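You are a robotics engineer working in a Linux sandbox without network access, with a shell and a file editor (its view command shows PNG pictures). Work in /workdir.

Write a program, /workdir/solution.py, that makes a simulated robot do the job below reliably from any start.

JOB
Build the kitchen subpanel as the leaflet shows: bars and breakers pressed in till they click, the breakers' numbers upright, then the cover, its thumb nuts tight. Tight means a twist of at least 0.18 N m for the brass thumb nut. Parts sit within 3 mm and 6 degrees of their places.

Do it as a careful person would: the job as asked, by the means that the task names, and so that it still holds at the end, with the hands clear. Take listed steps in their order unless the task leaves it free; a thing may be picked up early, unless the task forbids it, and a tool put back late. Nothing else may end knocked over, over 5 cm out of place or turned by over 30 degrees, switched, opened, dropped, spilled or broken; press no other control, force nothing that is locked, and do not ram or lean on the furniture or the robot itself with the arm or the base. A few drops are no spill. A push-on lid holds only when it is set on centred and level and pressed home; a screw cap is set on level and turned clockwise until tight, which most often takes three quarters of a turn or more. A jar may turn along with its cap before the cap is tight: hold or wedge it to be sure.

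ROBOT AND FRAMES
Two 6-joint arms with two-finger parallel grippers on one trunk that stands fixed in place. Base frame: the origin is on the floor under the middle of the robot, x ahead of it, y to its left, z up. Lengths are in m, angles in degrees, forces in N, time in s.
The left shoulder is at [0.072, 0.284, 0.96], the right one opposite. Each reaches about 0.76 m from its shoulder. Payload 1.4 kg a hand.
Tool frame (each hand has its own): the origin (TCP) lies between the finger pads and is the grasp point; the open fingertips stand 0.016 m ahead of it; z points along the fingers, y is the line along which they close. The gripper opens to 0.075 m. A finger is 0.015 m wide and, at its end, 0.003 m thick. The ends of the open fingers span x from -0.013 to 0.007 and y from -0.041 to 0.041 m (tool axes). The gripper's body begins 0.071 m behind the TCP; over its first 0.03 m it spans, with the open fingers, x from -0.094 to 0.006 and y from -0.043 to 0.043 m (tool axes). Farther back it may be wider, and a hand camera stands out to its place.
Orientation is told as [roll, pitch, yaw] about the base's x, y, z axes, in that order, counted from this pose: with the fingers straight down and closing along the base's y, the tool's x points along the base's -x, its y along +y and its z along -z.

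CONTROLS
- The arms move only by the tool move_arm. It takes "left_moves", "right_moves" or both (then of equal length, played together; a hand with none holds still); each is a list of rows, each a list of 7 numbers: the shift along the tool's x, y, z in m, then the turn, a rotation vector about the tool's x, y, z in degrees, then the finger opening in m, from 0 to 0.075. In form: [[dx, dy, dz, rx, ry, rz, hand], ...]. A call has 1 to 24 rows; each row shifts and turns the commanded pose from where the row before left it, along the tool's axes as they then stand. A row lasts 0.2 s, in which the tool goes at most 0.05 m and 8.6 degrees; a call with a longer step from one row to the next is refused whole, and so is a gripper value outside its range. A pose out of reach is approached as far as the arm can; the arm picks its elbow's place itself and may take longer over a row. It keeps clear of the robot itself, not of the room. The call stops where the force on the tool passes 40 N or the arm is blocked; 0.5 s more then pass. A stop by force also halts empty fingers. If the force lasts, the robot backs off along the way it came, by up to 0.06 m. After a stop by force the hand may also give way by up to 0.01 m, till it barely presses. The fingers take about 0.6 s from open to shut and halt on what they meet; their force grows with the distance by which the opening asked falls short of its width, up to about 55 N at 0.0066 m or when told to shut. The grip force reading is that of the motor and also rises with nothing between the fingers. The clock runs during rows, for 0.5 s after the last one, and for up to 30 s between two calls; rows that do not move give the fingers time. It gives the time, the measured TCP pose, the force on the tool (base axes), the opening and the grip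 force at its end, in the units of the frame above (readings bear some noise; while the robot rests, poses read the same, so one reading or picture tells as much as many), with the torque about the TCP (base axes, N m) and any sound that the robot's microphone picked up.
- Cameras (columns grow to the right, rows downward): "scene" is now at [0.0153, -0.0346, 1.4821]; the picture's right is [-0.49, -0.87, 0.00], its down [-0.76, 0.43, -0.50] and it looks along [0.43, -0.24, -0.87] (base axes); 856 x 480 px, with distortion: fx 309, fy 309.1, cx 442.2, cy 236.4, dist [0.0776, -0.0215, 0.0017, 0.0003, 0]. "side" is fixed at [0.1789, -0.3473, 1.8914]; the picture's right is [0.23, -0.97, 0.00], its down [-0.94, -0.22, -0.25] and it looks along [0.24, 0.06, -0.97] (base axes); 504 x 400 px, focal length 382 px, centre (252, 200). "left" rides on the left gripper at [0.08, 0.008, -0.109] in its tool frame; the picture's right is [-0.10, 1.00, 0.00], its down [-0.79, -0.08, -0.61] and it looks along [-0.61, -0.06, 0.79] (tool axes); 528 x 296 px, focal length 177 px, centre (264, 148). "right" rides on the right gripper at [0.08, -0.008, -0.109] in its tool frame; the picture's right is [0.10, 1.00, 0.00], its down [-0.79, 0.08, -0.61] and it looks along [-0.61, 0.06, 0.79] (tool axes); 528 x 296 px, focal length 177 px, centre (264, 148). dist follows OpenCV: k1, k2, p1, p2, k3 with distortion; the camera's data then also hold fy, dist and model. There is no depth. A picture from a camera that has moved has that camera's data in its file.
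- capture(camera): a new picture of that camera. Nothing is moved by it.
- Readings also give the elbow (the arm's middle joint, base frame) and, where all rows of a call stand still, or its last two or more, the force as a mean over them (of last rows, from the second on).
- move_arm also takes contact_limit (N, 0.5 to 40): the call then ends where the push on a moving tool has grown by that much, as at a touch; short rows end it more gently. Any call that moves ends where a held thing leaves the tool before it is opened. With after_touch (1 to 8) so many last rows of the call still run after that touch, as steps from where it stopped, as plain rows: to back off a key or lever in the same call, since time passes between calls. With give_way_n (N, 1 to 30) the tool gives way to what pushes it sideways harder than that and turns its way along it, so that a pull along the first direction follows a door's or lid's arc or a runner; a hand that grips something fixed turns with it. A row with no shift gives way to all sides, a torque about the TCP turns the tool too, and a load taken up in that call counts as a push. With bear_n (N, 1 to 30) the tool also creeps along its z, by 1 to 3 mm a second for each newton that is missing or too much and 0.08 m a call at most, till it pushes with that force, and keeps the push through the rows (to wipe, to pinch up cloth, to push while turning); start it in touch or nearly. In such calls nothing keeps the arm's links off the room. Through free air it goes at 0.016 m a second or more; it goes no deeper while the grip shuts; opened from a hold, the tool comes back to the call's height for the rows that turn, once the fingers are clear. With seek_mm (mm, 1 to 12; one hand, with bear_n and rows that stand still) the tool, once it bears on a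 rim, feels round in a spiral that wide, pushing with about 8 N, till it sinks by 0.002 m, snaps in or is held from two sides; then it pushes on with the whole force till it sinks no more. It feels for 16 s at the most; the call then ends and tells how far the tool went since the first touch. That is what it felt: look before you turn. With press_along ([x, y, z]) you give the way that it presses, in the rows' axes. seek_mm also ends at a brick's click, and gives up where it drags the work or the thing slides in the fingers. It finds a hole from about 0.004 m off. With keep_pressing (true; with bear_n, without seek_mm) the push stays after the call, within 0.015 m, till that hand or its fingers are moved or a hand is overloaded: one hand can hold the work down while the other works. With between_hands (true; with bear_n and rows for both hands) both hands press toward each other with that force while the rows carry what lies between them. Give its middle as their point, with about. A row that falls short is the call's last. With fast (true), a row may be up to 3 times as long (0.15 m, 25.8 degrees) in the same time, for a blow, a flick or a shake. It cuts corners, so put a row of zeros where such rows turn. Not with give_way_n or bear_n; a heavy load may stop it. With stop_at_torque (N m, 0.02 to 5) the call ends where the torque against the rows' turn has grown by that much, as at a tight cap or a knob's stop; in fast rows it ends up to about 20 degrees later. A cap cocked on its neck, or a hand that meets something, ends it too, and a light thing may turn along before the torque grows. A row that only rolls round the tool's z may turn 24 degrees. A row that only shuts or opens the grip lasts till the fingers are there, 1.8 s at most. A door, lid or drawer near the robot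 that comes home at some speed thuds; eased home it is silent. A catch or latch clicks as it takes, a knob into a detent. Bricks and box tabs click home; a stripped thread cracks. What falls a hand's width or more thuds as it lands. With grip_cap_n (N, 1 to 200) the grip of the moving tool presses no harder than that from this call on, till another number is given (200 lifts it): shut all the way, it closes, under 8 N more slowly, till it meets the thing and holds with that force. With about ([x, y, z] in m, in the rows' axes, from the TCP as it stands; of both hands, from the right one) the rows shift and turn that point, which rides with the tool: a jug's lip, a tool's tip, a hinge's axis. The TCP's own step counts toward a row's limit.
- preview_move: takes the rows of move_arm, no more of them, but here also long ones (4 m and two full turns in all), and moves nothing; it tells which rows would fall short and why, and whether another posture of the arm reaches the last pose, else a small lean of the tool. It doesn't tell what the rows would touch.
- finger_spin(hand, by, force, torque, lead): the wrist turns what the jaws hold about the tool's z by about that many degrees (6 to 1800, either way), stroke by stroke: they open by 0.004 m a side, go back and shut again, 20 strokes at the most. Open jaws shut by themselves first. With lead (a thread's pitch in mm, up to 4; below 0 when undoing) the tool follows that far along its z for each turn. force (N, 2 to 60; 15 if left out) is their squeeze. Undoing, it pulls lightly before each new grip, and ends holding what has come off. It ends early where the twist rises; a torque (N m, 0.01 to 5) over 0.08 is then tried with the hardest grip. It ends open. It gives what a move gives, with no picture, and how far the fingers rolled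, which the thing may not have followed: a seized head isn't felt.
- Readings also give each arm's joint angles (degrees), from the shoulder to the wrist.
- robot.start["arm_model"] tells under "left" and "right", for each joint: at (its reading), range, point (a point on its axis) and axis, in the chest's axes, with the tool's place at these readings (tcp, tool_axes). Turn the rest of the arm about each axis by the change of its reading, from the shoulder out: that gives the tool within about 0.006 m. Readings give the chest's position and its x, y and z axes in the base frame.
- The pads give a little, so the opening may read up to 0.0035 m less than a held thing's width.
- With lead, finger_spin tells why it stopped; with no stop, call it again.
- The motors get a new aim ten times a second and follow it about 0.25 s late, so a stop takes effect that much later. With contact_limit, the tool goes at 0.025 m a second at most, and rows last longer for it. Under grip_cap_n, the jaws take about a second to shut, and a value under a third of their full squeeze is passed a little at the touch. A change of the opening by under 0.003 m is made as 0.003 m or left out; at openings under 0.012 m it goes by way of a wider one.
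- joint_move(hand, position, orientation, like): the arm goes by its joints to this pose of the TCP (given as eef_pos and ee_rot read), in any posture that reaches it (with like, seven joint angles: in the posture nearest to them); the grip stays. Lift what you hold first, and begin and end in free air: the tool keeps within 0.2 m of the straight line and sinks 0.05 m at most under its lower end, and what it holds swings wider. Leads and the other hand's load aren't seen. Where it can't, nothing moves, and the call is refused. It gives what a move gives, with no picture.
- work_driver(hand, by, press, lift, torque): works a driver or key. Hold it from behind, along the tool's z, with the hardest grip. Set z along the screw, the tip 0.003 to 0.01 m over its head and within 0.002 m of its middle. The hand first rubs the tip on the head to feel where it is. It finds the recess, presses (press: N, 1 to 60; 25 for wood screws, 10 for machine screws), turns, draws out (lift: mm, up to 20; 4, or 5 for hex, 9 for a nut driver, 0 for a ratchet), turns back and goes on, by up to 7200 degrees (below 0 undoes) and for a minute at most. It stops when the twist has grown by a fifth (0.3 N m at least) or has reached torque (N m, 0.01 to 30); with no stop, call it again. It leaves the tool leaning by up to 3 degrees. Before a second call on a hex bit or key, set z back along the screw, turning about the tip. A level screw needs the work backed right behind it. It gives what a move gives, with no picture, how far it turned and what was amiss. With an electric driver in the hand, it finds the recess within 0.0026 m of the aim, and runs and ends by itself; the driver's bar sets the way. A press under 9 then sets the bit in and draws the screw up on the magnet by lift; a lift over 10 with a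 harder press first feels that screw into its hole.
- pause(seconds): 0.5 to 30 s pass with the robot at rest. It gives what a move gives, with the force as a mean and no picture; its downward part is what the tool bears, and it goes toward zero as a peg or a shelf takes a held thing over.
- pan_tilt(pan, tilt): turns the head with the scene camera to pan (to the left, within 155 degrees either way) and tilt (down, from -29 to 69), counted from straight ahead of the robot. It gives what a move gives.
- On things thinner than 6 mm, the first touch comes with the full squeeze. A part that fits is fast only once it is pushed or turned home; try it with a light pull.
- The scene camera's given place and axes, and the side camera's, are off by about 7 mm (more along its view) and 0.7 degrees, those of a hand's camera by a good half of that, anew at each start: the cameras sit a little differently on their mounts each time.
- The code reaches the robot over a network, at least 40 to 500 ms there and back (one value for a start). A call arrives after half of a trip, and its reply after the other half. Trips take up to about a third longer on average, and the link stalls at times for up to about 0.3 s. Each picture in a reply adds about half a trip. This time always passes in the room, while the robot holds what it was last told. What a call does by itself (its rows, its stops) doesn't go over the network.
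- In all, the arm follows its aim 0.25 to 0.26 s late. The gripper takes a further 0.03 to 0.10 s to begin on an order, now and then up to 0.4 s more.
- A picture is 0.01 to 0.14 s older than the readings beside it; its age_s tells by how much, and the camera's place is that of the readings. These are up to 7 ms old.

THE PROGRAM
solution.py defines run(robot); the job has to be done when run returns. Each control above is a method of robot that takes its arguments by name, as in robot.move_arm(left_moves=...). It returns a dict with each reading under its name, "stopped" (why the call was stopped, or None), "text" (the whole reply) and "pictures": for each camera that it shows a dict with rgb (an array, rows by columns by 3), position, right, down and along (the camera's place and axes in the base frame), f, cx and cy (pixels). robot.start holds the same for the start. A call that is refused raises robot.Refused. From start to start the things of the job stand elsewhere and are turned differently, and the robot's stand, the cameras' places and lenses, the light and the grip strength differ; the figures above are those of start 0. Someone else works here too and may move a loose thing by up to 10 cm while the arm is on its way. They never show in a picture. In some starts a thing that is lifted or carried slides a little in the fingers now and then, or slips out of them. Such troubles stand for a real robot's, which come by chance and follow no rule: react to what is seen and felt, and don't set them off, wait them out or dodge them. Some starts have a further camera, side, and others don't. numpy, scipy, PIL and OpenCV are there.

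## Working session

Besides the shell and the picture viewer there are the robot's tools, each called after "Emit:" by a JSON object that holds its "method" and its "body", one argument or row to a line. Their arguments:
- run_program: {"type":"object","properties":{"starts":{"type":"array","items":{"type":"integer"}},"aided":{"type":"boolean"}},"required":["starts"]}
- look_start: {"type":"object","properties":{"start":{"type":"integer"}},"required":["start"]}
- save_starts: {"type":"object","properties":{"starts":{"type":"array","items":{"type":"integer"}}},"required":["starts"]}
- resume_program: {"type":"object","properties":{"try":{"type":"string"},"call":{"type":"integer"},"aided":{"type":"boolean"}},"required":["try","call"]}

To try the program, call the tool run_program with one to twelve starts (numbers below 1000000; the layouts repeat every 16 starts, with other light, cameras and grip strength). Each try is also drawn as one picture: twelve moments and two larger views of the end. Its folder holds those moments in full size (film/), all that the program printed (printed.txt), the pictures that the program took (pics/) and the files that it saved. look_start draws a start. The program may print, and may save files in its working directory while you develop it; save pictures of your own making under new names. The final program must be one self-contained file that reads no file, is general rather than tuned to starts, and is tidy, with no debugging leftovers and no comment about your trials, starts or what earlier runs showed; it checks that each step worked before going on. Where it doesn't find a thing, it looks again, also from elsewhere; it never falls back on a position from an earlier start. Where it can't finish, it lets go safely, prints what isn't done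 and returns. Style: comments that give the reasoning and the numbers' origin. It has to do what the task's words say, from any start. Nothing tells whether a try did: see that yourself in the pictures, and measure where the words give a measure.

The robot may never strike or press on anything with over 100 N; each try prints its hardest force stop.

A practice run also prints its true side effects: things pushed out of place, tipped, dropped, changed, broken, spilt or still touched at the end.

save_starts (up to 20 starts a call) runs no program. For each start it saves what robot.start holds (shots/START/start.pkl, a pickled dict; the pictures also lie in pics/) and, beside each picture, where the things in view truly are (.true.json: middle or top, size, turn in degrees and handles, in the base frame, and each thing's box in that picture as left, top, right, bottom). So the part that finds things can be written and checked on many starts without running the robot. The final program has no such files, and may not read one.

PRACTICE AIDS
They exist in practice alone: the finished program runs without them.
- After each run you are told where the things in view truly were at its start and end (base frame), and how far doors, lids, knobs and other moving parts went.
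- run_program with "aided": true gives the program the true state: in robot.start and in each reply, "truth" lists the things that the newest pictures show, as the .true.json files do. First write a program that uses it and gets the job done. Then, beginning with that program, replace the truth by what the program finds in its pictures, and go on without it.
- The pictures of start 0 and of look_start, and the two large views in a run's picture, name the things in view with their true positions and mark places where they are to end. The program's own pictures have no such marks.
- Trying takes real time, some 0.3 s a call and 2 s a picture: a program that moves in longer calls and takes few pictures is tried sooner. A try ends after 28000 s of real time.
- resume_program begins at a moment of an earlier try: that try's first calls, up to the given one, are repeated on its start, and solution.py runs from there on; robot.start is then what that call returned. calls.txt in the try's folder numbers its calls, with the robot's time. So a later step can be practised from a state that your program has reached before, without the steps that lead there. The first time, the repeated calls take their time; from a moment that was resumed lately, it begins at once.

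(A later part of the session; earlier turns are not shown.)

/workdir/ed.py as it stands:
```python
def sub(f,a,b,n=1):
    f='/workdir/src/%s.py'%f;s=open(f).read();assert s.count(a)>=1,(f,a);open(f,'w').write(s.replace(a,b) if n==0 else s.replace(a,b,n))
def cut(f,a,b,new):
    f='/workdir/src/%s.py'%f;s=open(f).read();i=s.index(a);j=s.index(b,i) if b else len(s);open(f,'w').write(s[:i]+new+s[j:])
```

```bash
cd /workdir && cat src/plan.py
```

```text
from search import *

# Setting a thing down, the hand swings in by this much over its last 12 mm.
SWING = 0.004


def lookout(T):
    """Where the tool waits before it goes to the grasp T: its camera high enough to see the thing's foot from 30 degrees up."""
    height = np.clip(BENCH + 0.095 - T[..., 2, 3] - T[..., 2, :3] @ (EYE - (0, 0, 0.03)), 0.025, 0.085)
    return pose(np.multiply.outer(height, (0, 0, 1))) @ back(T, 0.03)


def squint(tools, solids):
    """A cost for a poor view while a part is fitted: from under 45 degrees up, errors along the line of sight hardly show."""
    rise = np.arcsin(tools[:, 2, :3] @ (EYE - PAD) / np.linalg.norm(EYE - PAD))
    return (np.maximum(rad(45) - rise, 0) / rad(12)) ** 2 + 12 * blind(up(tools, 0.01), up(tools, 0.01), solids[1:])


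def blind(views, tools, solids):
    """Whether something stands between the camera, with the tool at each of the views, and the pads' place at the tool poses."""
    sight = np.linspace(apply(views, EYE[None])[:, 0], apply(tools, PAD[None])[:, 0], 24, axis=1)[:, 1:-2]
    return clearance(sight, np.full(sight.shape[1], 0.003), solids, 0.001) < 0


def crowding(gap):
    """A cost for little room: none from 5 mm on, and no go under 1 mm, the arm's usual error."""
    return np.where(gap > 0.001, 3 * np.maximum(1 - gap / 0.005, 0) ** 2, np.inf)


def room_at(kind, poses, solids):
    """The gap between the solids and a part at each of these poses, all of one way to rest."""
    points = kind.footprint(kind.rest(poses[0]))
    return clearance(apply(poses, points), np.zeros(len(points)), solids[1:])


def stops_for(cell, thing, without=(), avoid=()):
    """Poses on the bench in which a thing may be put down, well apart and near enough to an arm, and a toll for each.

    avoid: points, each with the distance to keep from it."""
    kind, solids = thing.kind, cell.solids(thing, *without)
    grid = lattice((BENCH_FRONT + 0.06, -0.56, 0.012), (0.1, 0.44, 0.012), 0.012)[::2]
    P = apply(cell.box, grid)
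    hulls = [([(np.min([b[0] for b in blocks], 0), np.max([b[1] for b in blocks], 0))], T) for blocks, T in solids[1:]]
    room = clearance(P[:, None], np.zeros(1), hulls, 0.2) - np.sort(kind.size)[1] / 2
    reach = np.min([np.linalg.norm(P[:, :2] - base[:2], axis=1) for base in BASE.values()], 0)
    score = np.where((room > 0.004) & (reach < 0.56), np.minimum(room, 0.07) - 0.02 * np.abs(grid[:, 1]), -np.inf)
    for point, radius in avoid:
        score[np.linalg.norm(P - point, axis=1) < radius] = -np.inf
    spots = foremost(pose(P * (1, 1, 0) + (0, 0, BENCH)), score, 18, 0.06).reshape(-1, 1, 4, 4)
    stops = [(spots @ pose(R=rot(2, rad(np.arange(0, 360, 30)))) @ T).reshape(-1, 4, 4) for T in kind.rests]
    gaps = np.concatenate([room_at(kind, poses, solids) if len(poses) else [] for poses in stops])
    tolls = 0.6 * (1 - gaps / 0.03) + np.repeat(kind.fees, len(stops[0]))
    return np.concatenate(stops)[gaps > 0.007], tolls[gaps > 0.007]


def tightness(arms, tools, widths, solids, spare=0.0):
    """For each arm, the cost of the little room that it has at these grasps and on its way from them, with so much to spare."""
    openings = np.minimum(widths + 0.008, 0.075)
    gap = np.minimum(hand_gap(tools, openings, solids[1:]), hand_gap(lookout(tools), openings, solids) - 0.004) - spare
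    gap = np.minimum(gap, hand_gap(tools, openings, solids[:1]) + 0.002)
    # Shut on the thing, the fingers must not pinch a neighbour that stands in line with it.
    gap = np.minimum(gap, hand_gap(tools, widths - 0.006, solids[1:]) + 0.003)
    return [crowding(np.minimum(gap, clearance(link_balls(arm, arm.solve(tools)[0]), np.full(5, 0.04), solids)))
            + 0.2 * strain(*arm.solve(lookout(tools))) + 3 * blind(lookout(tools), tools, solids[1:]) for arm in arms]


def plan(cell, thing, goals, fees, entry=None, allowed=None, without=()):
    """The cheapest way to bring a thing to one of the goal poses, with stops on the bench to take it anew.

    entry: the move back from a goal to where a part that is fitted comes from. allowed: by arm, goal and grasp, which will do.
    Returns the cost and the steps, each (arm, grasp number, pose to take it at, pose to leave it at)."""
    kind, solids = thing.kind, cell.solids(thing, *without)
    stops, tolls = stops_for(cell, thing, without)
    starts = thing.T @ kind.turns
    poses, first, last = np.concatenate([starts, stops, goals]), len(starts), len(starts) + len(stops)
    usable = kind.clear[kind.rest(poses)]
    usable[:first] = True
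    if entry is not None or allowed is not None:
        usable[last:] = kind.final if allowed is None else allowed.any(0)
    cost, (p, g) = np.full((2,) + usable.shape, np.inf, np.float32), np.nonzero(usable)
    for a, arm in enumerate(cell.arms):
        tools = poses[p] @ kind.tools[g]
        cost[a, p, g] = strain(*arm.solve(tools)) + (kind.risks + thing.mishaps)[g] / 2 + 0.3 * (1 + tools[:, 2, 2])
        if entry is not None:
            fit = p >= last
            cost[a, p[fit], g[fit]] += strain(*arm.solve(entry @ tools[fit]), 0.5) / 2
    if allowed is not None:
        cost[:, last:][~allowed] = np.inf

    def check(p):
        """Adds what takes long to work out, and so is worked out only for poses that a plan wants."""
        g = np.nonzero(np.isfinite(cost[:, p]).any(0))[0]
        if len(g):
            tools = poses[p] @ kind.tools[g]
            cost[:, p, g] += tightness(cell.arms, tools, kind.widths[g], solids, SWING * (first <= p < last))
            if entry is not None and p >= last:
                cost[:, p, g] += squint(tools, solids)

    checked = set()
    while True:
        # What it costs from each pose on, by going back from the goals; each pick costs 1.5.
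        togo = [np.r_[np.full(last, np.inf), fees].astype(np.float32)]
        for _ in range(4):
            held = (cost + togo[-1][:, None]).min(1, keepdims=True)
            togo.append(np.r_[((cost + held).min((0, 2)) + 1.5)[:last] + np.r_[np.zeros(first), tolls], fees].astype(np.float32))
        p, steps = togo[-1][:first].argmin(), []
        total, wanted = togo[-1][p], {p}
        if not np.isfinite(total):
            return total, None
        while p < last:
            ahead = cost + togo[-2 - len(steps)][:, None]
            a, g = np.unravel_index((cost[:, p] + ahead.min(1)).argmin(), cost[:, p].shape)
            order = np.argsort(ahead[a, :, g])[:6]
            steps.append((cell.arms[a], g, poses[p], poses[order[0]]))
            p = order[0]
            wanted |= {p} if p in checked else set(order)
        if wanted <= checked:
            return total, steps
        for p in (wanted | set(range(first)) | set(range(last, len(poses))[:24])) - checked:
            check(p)
            checked.add(p)


def detour(cell, arm, goal):
    """Postures by way of which the held thing gets to the joint angles goal over a side wall of the box, not over its front.

    The bench ends 0.15 m before the box, so what falls on the front wall tumbles to the floor."""
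    start, middle, balls = arm.joints(), apply(inv(cell.grasp), cell.held.kind.middle), cell.balls(arm)
    a, b = (apply(inv(cell.box) @ arm.place(joints), middle) for joints in (start, goal))
    if (a[0] < -0.1) == (b[0] < -0.1) or abs(a[1] + (b[1] - a[1]) * (-0.1 - a[0]) / (b[0] - a[0])) > 0.19:
        return []
    for y in sorted((0.215, -0.215), key=lambda y: abs(y - a[1]) + abs(y - b[1])):
        vias = []
        for share, x in zip((0.3, 0.7), (-0.165, -0.02)[::1 if a[0] < b[0] else -1]):
            place, joints = apply(cell.box, (x, y, 0)), start + share * (goal - start)
            joints[0] = np.arctan2(*(place - BASE[arm.hand])[1::-1])
            tools = pose(place - apply(arm.place(joints), middle) + np.outer(np.arange(0.04, 0.2, 0.01), (0, 0, 1))) @ arm.place(joints)
            joints, spare = arm.solve(tools)
            vias += list(joints[(strain(joints, spare) < 2) & (clearance(apply(tools, balls[:, :3]), balls[:, 3], cell.solids()) > 0.025)][:1])
        if len(vias) == 2:
            return vias
    return []


def drag_hand(cell, points, solids):
    """The cost, the arm, the poses of its shut gripper and the point of that which best follow these points on top of a thing."""
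    yaws, leans, rolls = rad(np.mgrid[-45:46:15, 0:71:7, -110:111:22].reshape(3, -1))
    options = []
    for arm in cell.arms:
        R = rot(2, np.arctan2(*(points.mean(0) - BASE[arm.hand])[1::-1]) + yaws) @ rot(1, -leans) @ rot(2, rolls) @ DOWN
        low = FINGERS[((R @ FINGERS[:, :3].T)[:, 2] - FINGERS[:, 3]).argmin(1)]
        tips = low[:, :3] - low[:, 3:4] * R[:, 2]
        tools = pose(points[:, None] - (R @ tips[..., None])[..., 0], R)
        cost = strain(*arm.solve(tools)).max(0) + strain(*arm.solve(lookout(tools[0]))) / 4 + leans / 2 + 200 * np.maximum(0.014 - tips[:, 2], 0)
        # With the camera's side down, the fingers touch with a smooth edge.
        cost += 6 * np.maximum(-R[:, 2, 0] - 0.25, 0)
        for some in np.array_split(np.argsort(cost)[:min(np.isfinite(cost).sum(), 240)], 6):
            if len(some):
                costs = cost[some] + crowding(hand_gap(up(tools[:, some], 0.005).reshape(-1, 4, 4), 0.0, solids).reshape(-1, len(some)).min(0))
                k = some[costs.argmin()]
                options.append((costs.min(), arm, tools[:, k], tips[k]))
                if costs.min() <= cost[some[-1]]:
                    break
    return min(options, key=lambda option: option[0], default=(np.inf,))


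def pulls(kind, T, solids):
    """What straight pulls with a fingertip on top can do to a part that rests at T: (pose after, start, end) for each.

    The part follows the finger like a trailer. How fast it swings round was measured on a breaker."""
    rest = kind.rests[kind.rest(T)]
    half, middle = np.abs(rest[:3, :3]) @ kind.size / 2, apply(rest, kind.middle)
    flat, starts = np.array([(0, 0, 0), (1, 0, 0), (-1, 0, 0), (0, 1, 0), (0, -1, 0)]) * 0.0055, []
    lo, hi = np.sort(apply(rest, [b[:2] for b in kind.blocks]), 1).transpose(1, 0, 2)
    for spot in (middle + half * 0.7 * np.mgrid[-1:2, -1:2, 0:1].reshape(3, -1).T) * (1, 1, 0):
        tops = [(hi[:, 2] * ((lo <= p) & (p <= hi))[:, :2].all(1)).max() for p in spot + flat]
        if np.ptp(tops) < 0.001 < tops[0]:
            starts.append(apply(T @ inv(rest), spot + (0, 0, tops[0])))
    angles = rad(np.arange(0, 360, 30))
    steps = np.tile(0.015 * np.c_[np.cos(angles), np.sin(angles), 0 * angles], (len(starts), 1))
    starts = np.repeat(np.reshape(starts, (-1, 3)), len(angles), 0)
    poses, ends, found = np.tile(T, (len(starts), 1, 1)), starts, []
    least = min(room_at(kind, T[None], solids)[0] - 0.0005, 0.005)
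    for k in range(12):
        if len(poses):
            lever = (ends - apply(poses, kind.centre[None])[:, 0]) * (1, 1, 0)
            turn = np.cross(lever, steps)[:, 2] / (1.2 * half[:2] @ half[:2] + (lever ** 2).sum(1))
            poses, ends = pose(ends + steps, rot(2, turn)) @ pose(-ends) @ poses, ends + steps
            free = (room_at(kind, poses, solids) > least) & (apply(inv(solids[0][1]), ends)[:, 0] > BENCH_FRONT + 0.05)
            poses, starts, ends, steps = poses[free], starts[free], ends[free], steps[free]
            # A pull of one step would be lost in the arm's give.
            found += zip(poses, starts, ends) if k else []
    return found


def effort(cell, thing, T, solids):
    """The cost of the easiest grasp on a thing that rests at T."""
    kind = thing.kind
    g = kind.clear[kind.rest(T)]
    tools = (T @ kind.turns[::len(kind.turns) // 8 + 1, None] @ kind.tools[g]).reshape(-1, 4, 4)
    widths, risks = (np.resize(v[g], len(tools)) for v in (kind.widths, kind.risks + thing.mishaps))
    costs = np.array([strain(*arm.solve(tools)) + risks for arm in cell.arms])
    some = np.nonzero(costs.min(0) < 4)[0]
    return (costs[:, some] + tightness(cell.arms, tools[some], widths[some], solids)).min() if len(some) else np.inf


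def plan_pull(cell, thing, without=()):
    """The cost of up to three pulls that bring a thing to where it is easy to take, and the first of them."""
    kind, solids, rng = thing.kind, cell.solids(thing, *without), np.random.default_rng(int(cell.arm.reply["t"]))

    def hand_cost(T, start, end):
        return drag_hand(cell, np.linspace(start, end, 3), solids)[0]

    parents, seen = [(0.0, thing.T, None)], set()
    for _ in range(3):
        children = []
        for cost, T, first in parents:
            children += [(cost + 1 + 6 * np.linalg.norm(pull[2] - pull[1]), first or pull, pull) for pull in pulls(kind, T, solids)]
        fresh, best = [], (np.inf, None)
        for cost, first, pull in sorted(children, key=lambda child: child[0]):
            key = tuple((pull[0][:2] / (0.4, 0.4, 0.4, 0.02)).round().ravel())
            if key not in seen and cost < best[0] - 0.5 and len(fresh) < 500:
                seen.add(key), fresh.append((cost, first, pull))
                # The swing is uncertain by some ten degrees.
                middle = apply(pull[0], kind.middle)
                for turn in (0, -0.2, 0.2):
                    if cost < best[0]:
                        cost += effort(cell, thing, pose(middle, rot(2, turn)) @ pose(-middle) @ pull[0], solids) / 2
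                if cost < best[0]:
                    best = min(best, (cost + hand_cost(*pull) / 2, first), key=lambda option: option[0])
        if best[1] is not None:
            return best
        parents = [(cost + hand_cost(*pull) / 2, pull[0], first) for cost, first, pull in (fresh[k] for k in rng.permutation(len(fresh))[:16])]
        parents = [parent for parent in parents if np.isfinite(parent[0])]
    return np.inf, None


def behind(cell, thing):
    """Whether a thing lies on the bench behind the box, or by one of its far corners."""
    x, y, _ = apply(inv(cell.box), thing.middle)
    return thing.resting and x > 0.1 and abs(y) < 0.2


def rakings(cell, thing, rake, grasps, arms, without=()):
    """Ways to push a thing out from behind the box with the free end of another part, held by one of these grasps.

    Each is (cost, arm, number of the grasp, the rake's poses along the stroke); the best come first."""
    solids, rng, middle, found = cell.solids(thing, rake, *without), np.random.default_rng(0), apply(inv(cell.box), thing.middle), []
    outline, corners = apply(thing.T, thing.kind.outline), rake.kind.outline
    # Behind the box the way leads along its wall, and from beside it towards the robot.
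    for goal in ((0.15, 0.24), (0.15, -0.24)) if behind(cell, thing) else ((middle[0] - 0.1, middle[1]),):
        shift = (apply(cell.box, (*goal, 0)) - thing.middle) * (1, 1, 0)
        way = shift / np.linalg.norm(shift)
        if room_at(thing.kind, pose(np.outer((0.5, 0.75, 1), shift)) @ thing.T, solids).min() < 0.002:
            continue
        # The rake comes down 12 mm clear of the thing, and passes 4 mm over the bench.
        behind = ((thing.middle - outline) @ way).max() + 0.012
        path = np.linspace(thing.middle - (behind + 0.012) * way, thing.middle + shift - behind * way, 7) * (1, 1, 0) + (0, 0, BENCH + 0.004)
        for arm in arms:
            yaws, leans, rolls = rad(rng.uniform((-45, 15, -110), (45, 75, 110), (15000, 3)).T)
            g = rng.integers(len(grasps), size=len(yaws))
            R = rot(2, np.arctan2(*(path.mean(0) - BASE[arm.hand])[1::-1]) + yaws) @ rot(1, -leans) @ rot(2, rolls) @ DOWN @ inv(grasps)[g, :3, :3]
            # What pushes is the rake's lowest 8 mm.
            P = corners @ R.transpose(0, 2, 1)
            low = P[..., 2:] < P[..., 2:].min(1, keepdims=True) + 0.008
            poses = pose(path[:, None] - np.c_[((P * low).sum(1) / low.sum(1))[:, :2], P[..., 2].min(1)], R)
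            tools = poses @ grasps[g]
            cost = strain(*arm.solve(tools[[0, -1]])).max(0) + 5 * np.linalg.norm(shift)
            cost[clearance(apply(poses[0], corners), np.zeros(len(corners)), [(thing.kind.blocks, thing.T)]) < 0.006] = np.inf
            for k in range(len(path)):
                some = np.nonzero(cost < 6)[0]
                if len(some):
                    gap = np.minimum(hand_gap(tools[k, some], 0.025, solids), clearance(apply(poses[k, some], corners), np.zeros(len(corners)), solids[1:]))
                    cost[some] += crowding(gap / 3) / 3
            found += [(cost[k], arm, g[k], poses[:, k]) for k in np.argsort(cost)[:min((cost < 6).sum(), 200)]]
    return sorted(found, key=lambda option: option[0])


def plan_raking(cell, thing, without=()):
    """The part with which to rake a thing out, and the steps that bring it there; or None."""
    rakes = [t for t in cell.things if t.T is not None and not t.home and t is not thing and t.name.endswith(("bar", "breaker"))]
    for rake in sorted(rakes, key=lambda t: -t.kind.size.max() - ("bar" in t.name))[:3]:
        kind = rake.kind
        far = np.nonzero(kind.final & (np.linalg.norm(apply(kind.tools, PAD[None])[:, 0] - kind.middle, axis=1) > 0.21 * kind.size.max()))[0]
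        options = list({(arm, g): (cost, arm, g, way) for cost, arm, g, way in rakings(cell, thing, rake, kind.tools[far], cell.arms, without)[::-1]}.values())
        if options:
            allowed = np.zeros((2, len(options), len(kind.tools)), bool)
            for k, (_, arm, g, _) in enumerate(options):
                allowed[cell.arms.index(arm), k, far[g]] = True
            steps = plan(cell, rake, np.array([option[3][0] for option in options]), np.array([option[0] for option in options]), None, allowed, without)[1]
            if steps:
                return rake, steps
    return None


def seat(x, y, z):
    return pose(np.array([x, y, z]) / 1000)


def blade(k):
    return seat(0, (4.5 - k) * PITCH, TRAY_FLOOR)


# The leaflet's steps 2 to 8: each part and its seat in the box's frame. Blades count from the left.
LEAFLET = ([("ground bar", seat(*POCKETS[0][:2], POCKET_FLOOR))] + [("neutral bar", seat(x, y, POCKET_FLOOR)) for x, y, _ in POCKETS[1:]]
           + [("green breaker", blade(3.5))] + [("red breaker", blade(k)) for k in (0, 5, 6)]
           + [("blue breaker", blade(k)) for k in (1, 7, 9)] + [("white breaker", blade(k)) for k in (2, 8)]
           + [("cover", seat(0, 0, RIM))] + [("thumb nut", seat(x, y, RIM + 2)) for x, y in STUDS])


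# A breaker's dark body looks this much farther from the robot than it is.
LOOKS_FARTHER = 0.0012
# A nut drops down its stud till it is six turns of 1 mm from the cover.
THREAD, TURNS = 0.0056, 6


def neighbours(cell, S, width):
    """The sides (1 left, -1 right) on which a breaker of this width has a fitted one next to its seat, the nearer arm's first."""
    offsets = [(inv(S) @ t.T)[1, 3] for t in cell.things if t.home and "breaker" in t.name]
    return sorted((np.sign(y) for y in offsets if abs(y) < width / 2 + 0.03), reverse=bool(S[1, 3] > 0))


def rolled(S, side, depth, roll, gap=0.0):
    """A breaker rolled towards one side: its low edge so deep under that neighbour's top, its face so far from it."""
    edge = pose((0, side * 0.0123, 0))
    return S @ pose((0, side * (0.0008 - gap - depth * np.tan(rad(roll))), NOSE / 1000 - depth)) @ edge @ pose(R=rot(0, -side * rad(roll))) @ inv(edge)


def goals_for(cell, name, S):
    """The poses in which a part may be let go over its seat S, a fee for each, and the move back to where it comes from."""
    kind = KINDS[name]
    if "bar" in name:
        # Beyond the upright hand's reach a bar goes in tilted on its near edge; under 31 degrees it falls onto its foot.
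        tilts, edge = np.arange(0, 25, 4), pose((-0.007, 0, 0))
        poses = S @ pose(np.outer(tilts > 0, (-0.001, 0, 0))) @ edge @ pose(R=rot(1, -rad(tilts))) @ inv(edge)
        return (poses[:, None] @ kind.turns).reshape(-1, 4, 4), np.repeat((tilts / 12) ** 2, 2), pose((0, 0, 0.012))
    if "breaker" in name:
        sides, goal = neighbours(cell, S, kind.size[1]), up(S, 0.014)
        return goal[None], np.zeros(1), (rolled(S, sides[0], -0.012, 7) if len(sides) == 2 else up(S, 0.05)) @ inv(goal)
    return up(S, 0.002 if name == "cover" else THREAD) @ kind.turns, np.zeros(len(kind.turns)), pose((0, 0, 0.025))
```

```bash
cd /workdir && cat tplan2.py && cat cfg.json && cat solution.py && wc -l src/*.py
```

```text
from tplan import *
work.note=lambda *a,**k:print("  ",*a)
for s in sys.argv[1:]:
    C=load(s);name,S=LEAFLET[0];S=C.box@S
    for it in range(10):
        t0=time.time();m=choose(C,name,S)
        if m is None: print(s,'NONE');break
        u=m.args[1];print(s,'%.0fs'%(time.time()-t0),m.func.__name__,u.name,restof(u.kind,u.T),fmt(apply(inv(C.box),u.middle)[:2]*1e3,0),desc(u,m.args[2]) if m.func is transfer else fmt((m.args[4]-m.args[3])[:2]*1e3,0),flush=True)
        if m.func is drag: u.T=m.args[2];u.pulled+=1
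        elif len(m.args[2])>1 or m.args[3] is None: u.T=m.args[2][0][3]
        elif m.args[3].func is sweep:
            t=m.args[3].keywords['thing'];arm,g=m.args[2][0][:2];t0=time.time();o=rakings(C,t,u,u.kind.tools[g][None],[arm]);print('   stroke %.1f'%o[0][0],fmt((o[0][3][-1]-o[0][3][0])[:2,3]*1e3,0),'%.0fs'%(time.time()-t0))
            t.T=pose((o[0][3][-1]-o[0][3][0])[:3,3]*(1-.012/np.linalg.norm((o[0][3][-1]-o[0][3][0])[:3,3])))@t.T
        else: break
{"seats":[0,1,2,3,4,5,6,7,8,9,10,11,12,13,14,15,16],"stop":2,"minutes":90}
import sys,os,pickle,traceback
os.environ['OPENBLAS_NUM_THREADS']='1'
sys.path[:0]=['/workdir/src','/workdir']
from work import *
from tap import Tap
import json
def run(robot):
    cv2.setNumThreads(1)
    cfg=json.load(open('/workdir/cfg.json'))
    D.robot=robot=Tap(robot);robot.limit=cfg.get('minutes',999)*60
    try:
        if robot.start['t']>0: C=restore(robot,*cfg['resume'])
        else:
            C=Cell(robot);begin(C)
            note('missing',[t.name for t in C.things if t.T is None])
        bad=0;todo=list(cfg['seats'])
        for _ in range(24):
            left=[k for k in todo if any(np.allclose(S,C.box@LEAFLET[k][1]) for _,S in open_seats(C))]
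            if not left or left[0]==12 and bad: break
            k=left[0];name,S=LEAFLET[k]
            if not install(C,name,C.box@S):
                note(k,name,'FAILED',loud=True);bad+=1;todo.remove(k)
                if C.held: stand_down(C)
                if bad>=cfg.get('stop',1) or k==12: break
        stand_down(C);note('end',bad,'latched',C.robot.latched,loud=True)
    except TimeoutError: note('TIME',loud=True)
    except Exception: note(traceback.format_exc()[-600:],loud=True)
    save(C,'end')
   259 src/arm.py
    45 src/cam.py
   153 src/cell.py
   158 src/colours.py
    60 src/devlog.py
   151 src/edges.py
    69 src/explore.py
    92 src/grips.py
    59 src/hand.py
   116 src/kin.py
    64 src/lab.py
    51 src/parts.py
   340 src/plan.py
   133 src/room.py
   298 src/search.py
   126 src/shapes.py
    20 src/tap.py
   756 src/work.py
  2950 total
```

```bash
cd /workdir && cat > e44.py <<'EOF'
from ed import *
sub('plan',"        behind = ((thing.middle - outline) @ way).max() + 0.012\n        path = np.linspace(thing.middle - (behind + 0.012) * way, thing.middle + shift - behind * way, 7)",
"        tail = ((thing.middle - outline) @ way).max() + 0.012\n        path = np.linspace(thing.middle - (tail + 0.012) * way, thing.middle + shift - tail * way, 7)")
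EOF
python e44.py && (timeout 500 python tplan2.py 3 9 > o1.txt 2>&1 & timeout 500 python tplan2.py 8 11 > o2.txt 2>&1; wait; cat o1.txt o2.txt)
```

```text
   next neutral bar inf inf
   pull neutral bar inf 0
3 4s transfer ground bar S [-167 -150] S[380 -260]-rz30/60-E-rx40/58-E
   next neutral bar inf inf
   pull neutral bar inf 0
3 4s transfer ground bar E [-185 -512] E[361 -623]-rx40/58-E
   stroke 1.5 [-37 246] 1s
   next ground bar 3.8 0.0
3 1s transfer ground bar E [-185 -512] E[361 -623]-rx70/23-U
   next neutral bar inf inf
   pull neutral bar inf 0
   next red breaker inf inf
   pull red breaker 5.6 0
9 54s drag red breaker S [125 -238] [37 65]
   next red breaker inf inf
   pull red breaker 4.5 1
9 3s drag red breaker S [156 -186] [-39 -22]
   next neutral bar inf inf
   pull neutral bar 6.8 0
9 12s drag neutral bar S [132 -49] [0 180]
   next neutral bar inf inf
   pull neutral bar inf 1
   next ground bar 5.1 0.1
9 162s transfer ground bar S [-135 26] S[358 271]-lz30/60-E-lx70/21-U
   next neutral bar inf inf
   pull neutral bar inf 1
   next ground bar 2.8 0.0
9 154s transfer ground bar E [-114 416] E[382 661]-lx70/21-U
   next neutral bar inf inf
   pull neutral bar inf 0
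   next green breaker 2.0 0.2
8 9s transfer green breaker S [148 -243] S[753 -292]-rz60/60-S
   next neutral bar inf inf
   pull neutral bar inf 0
8 3s transfer ground bar S [-186 104] S[419 53]-rz30/60-E-rx40/58-E
   next neutral bar inf inf
   pull neutral bar inf 0
8 3s transfer ground bar E [-138 -24] E[468 -75]-rx40/58-E
   stroke 1.5 [-7 -189] 1s
   next ground bar 9.8 0.0
8 0s transfer ground bar E [-138 -24] E[468 -75]-rx50/40-U-rx20/31-U
   next ground bar 8.1 0.0
8 0s transfer ground bar U [-185 -560] U[422 -611]-rx20/31-U
   next ground bar inf inf
   pull ground bar inf 0
11 8s transfer green breaker U [50 -216] U[612 -224]-ry30/30-U-ry10/52-S
   next ground bar inf inf
   pull ground bar 6.7 0
11 2s drag ground bar S [169 -130] [-15 -26]
   next ground bar inf inf
   pull ground bar 5.0 1
11 1s drag ground bar S [161 -153] [-130 -75]
   next ground bar 8.4 0.6
11 2s transfer ground bar S [61 -233] S[623 -241]-rz30/60-E-rx60/36-U
   next ground bar 5.2 0.0
11 1s transfer ground bar E [-185 -227] E[378 -235]-rx60/36-U
```

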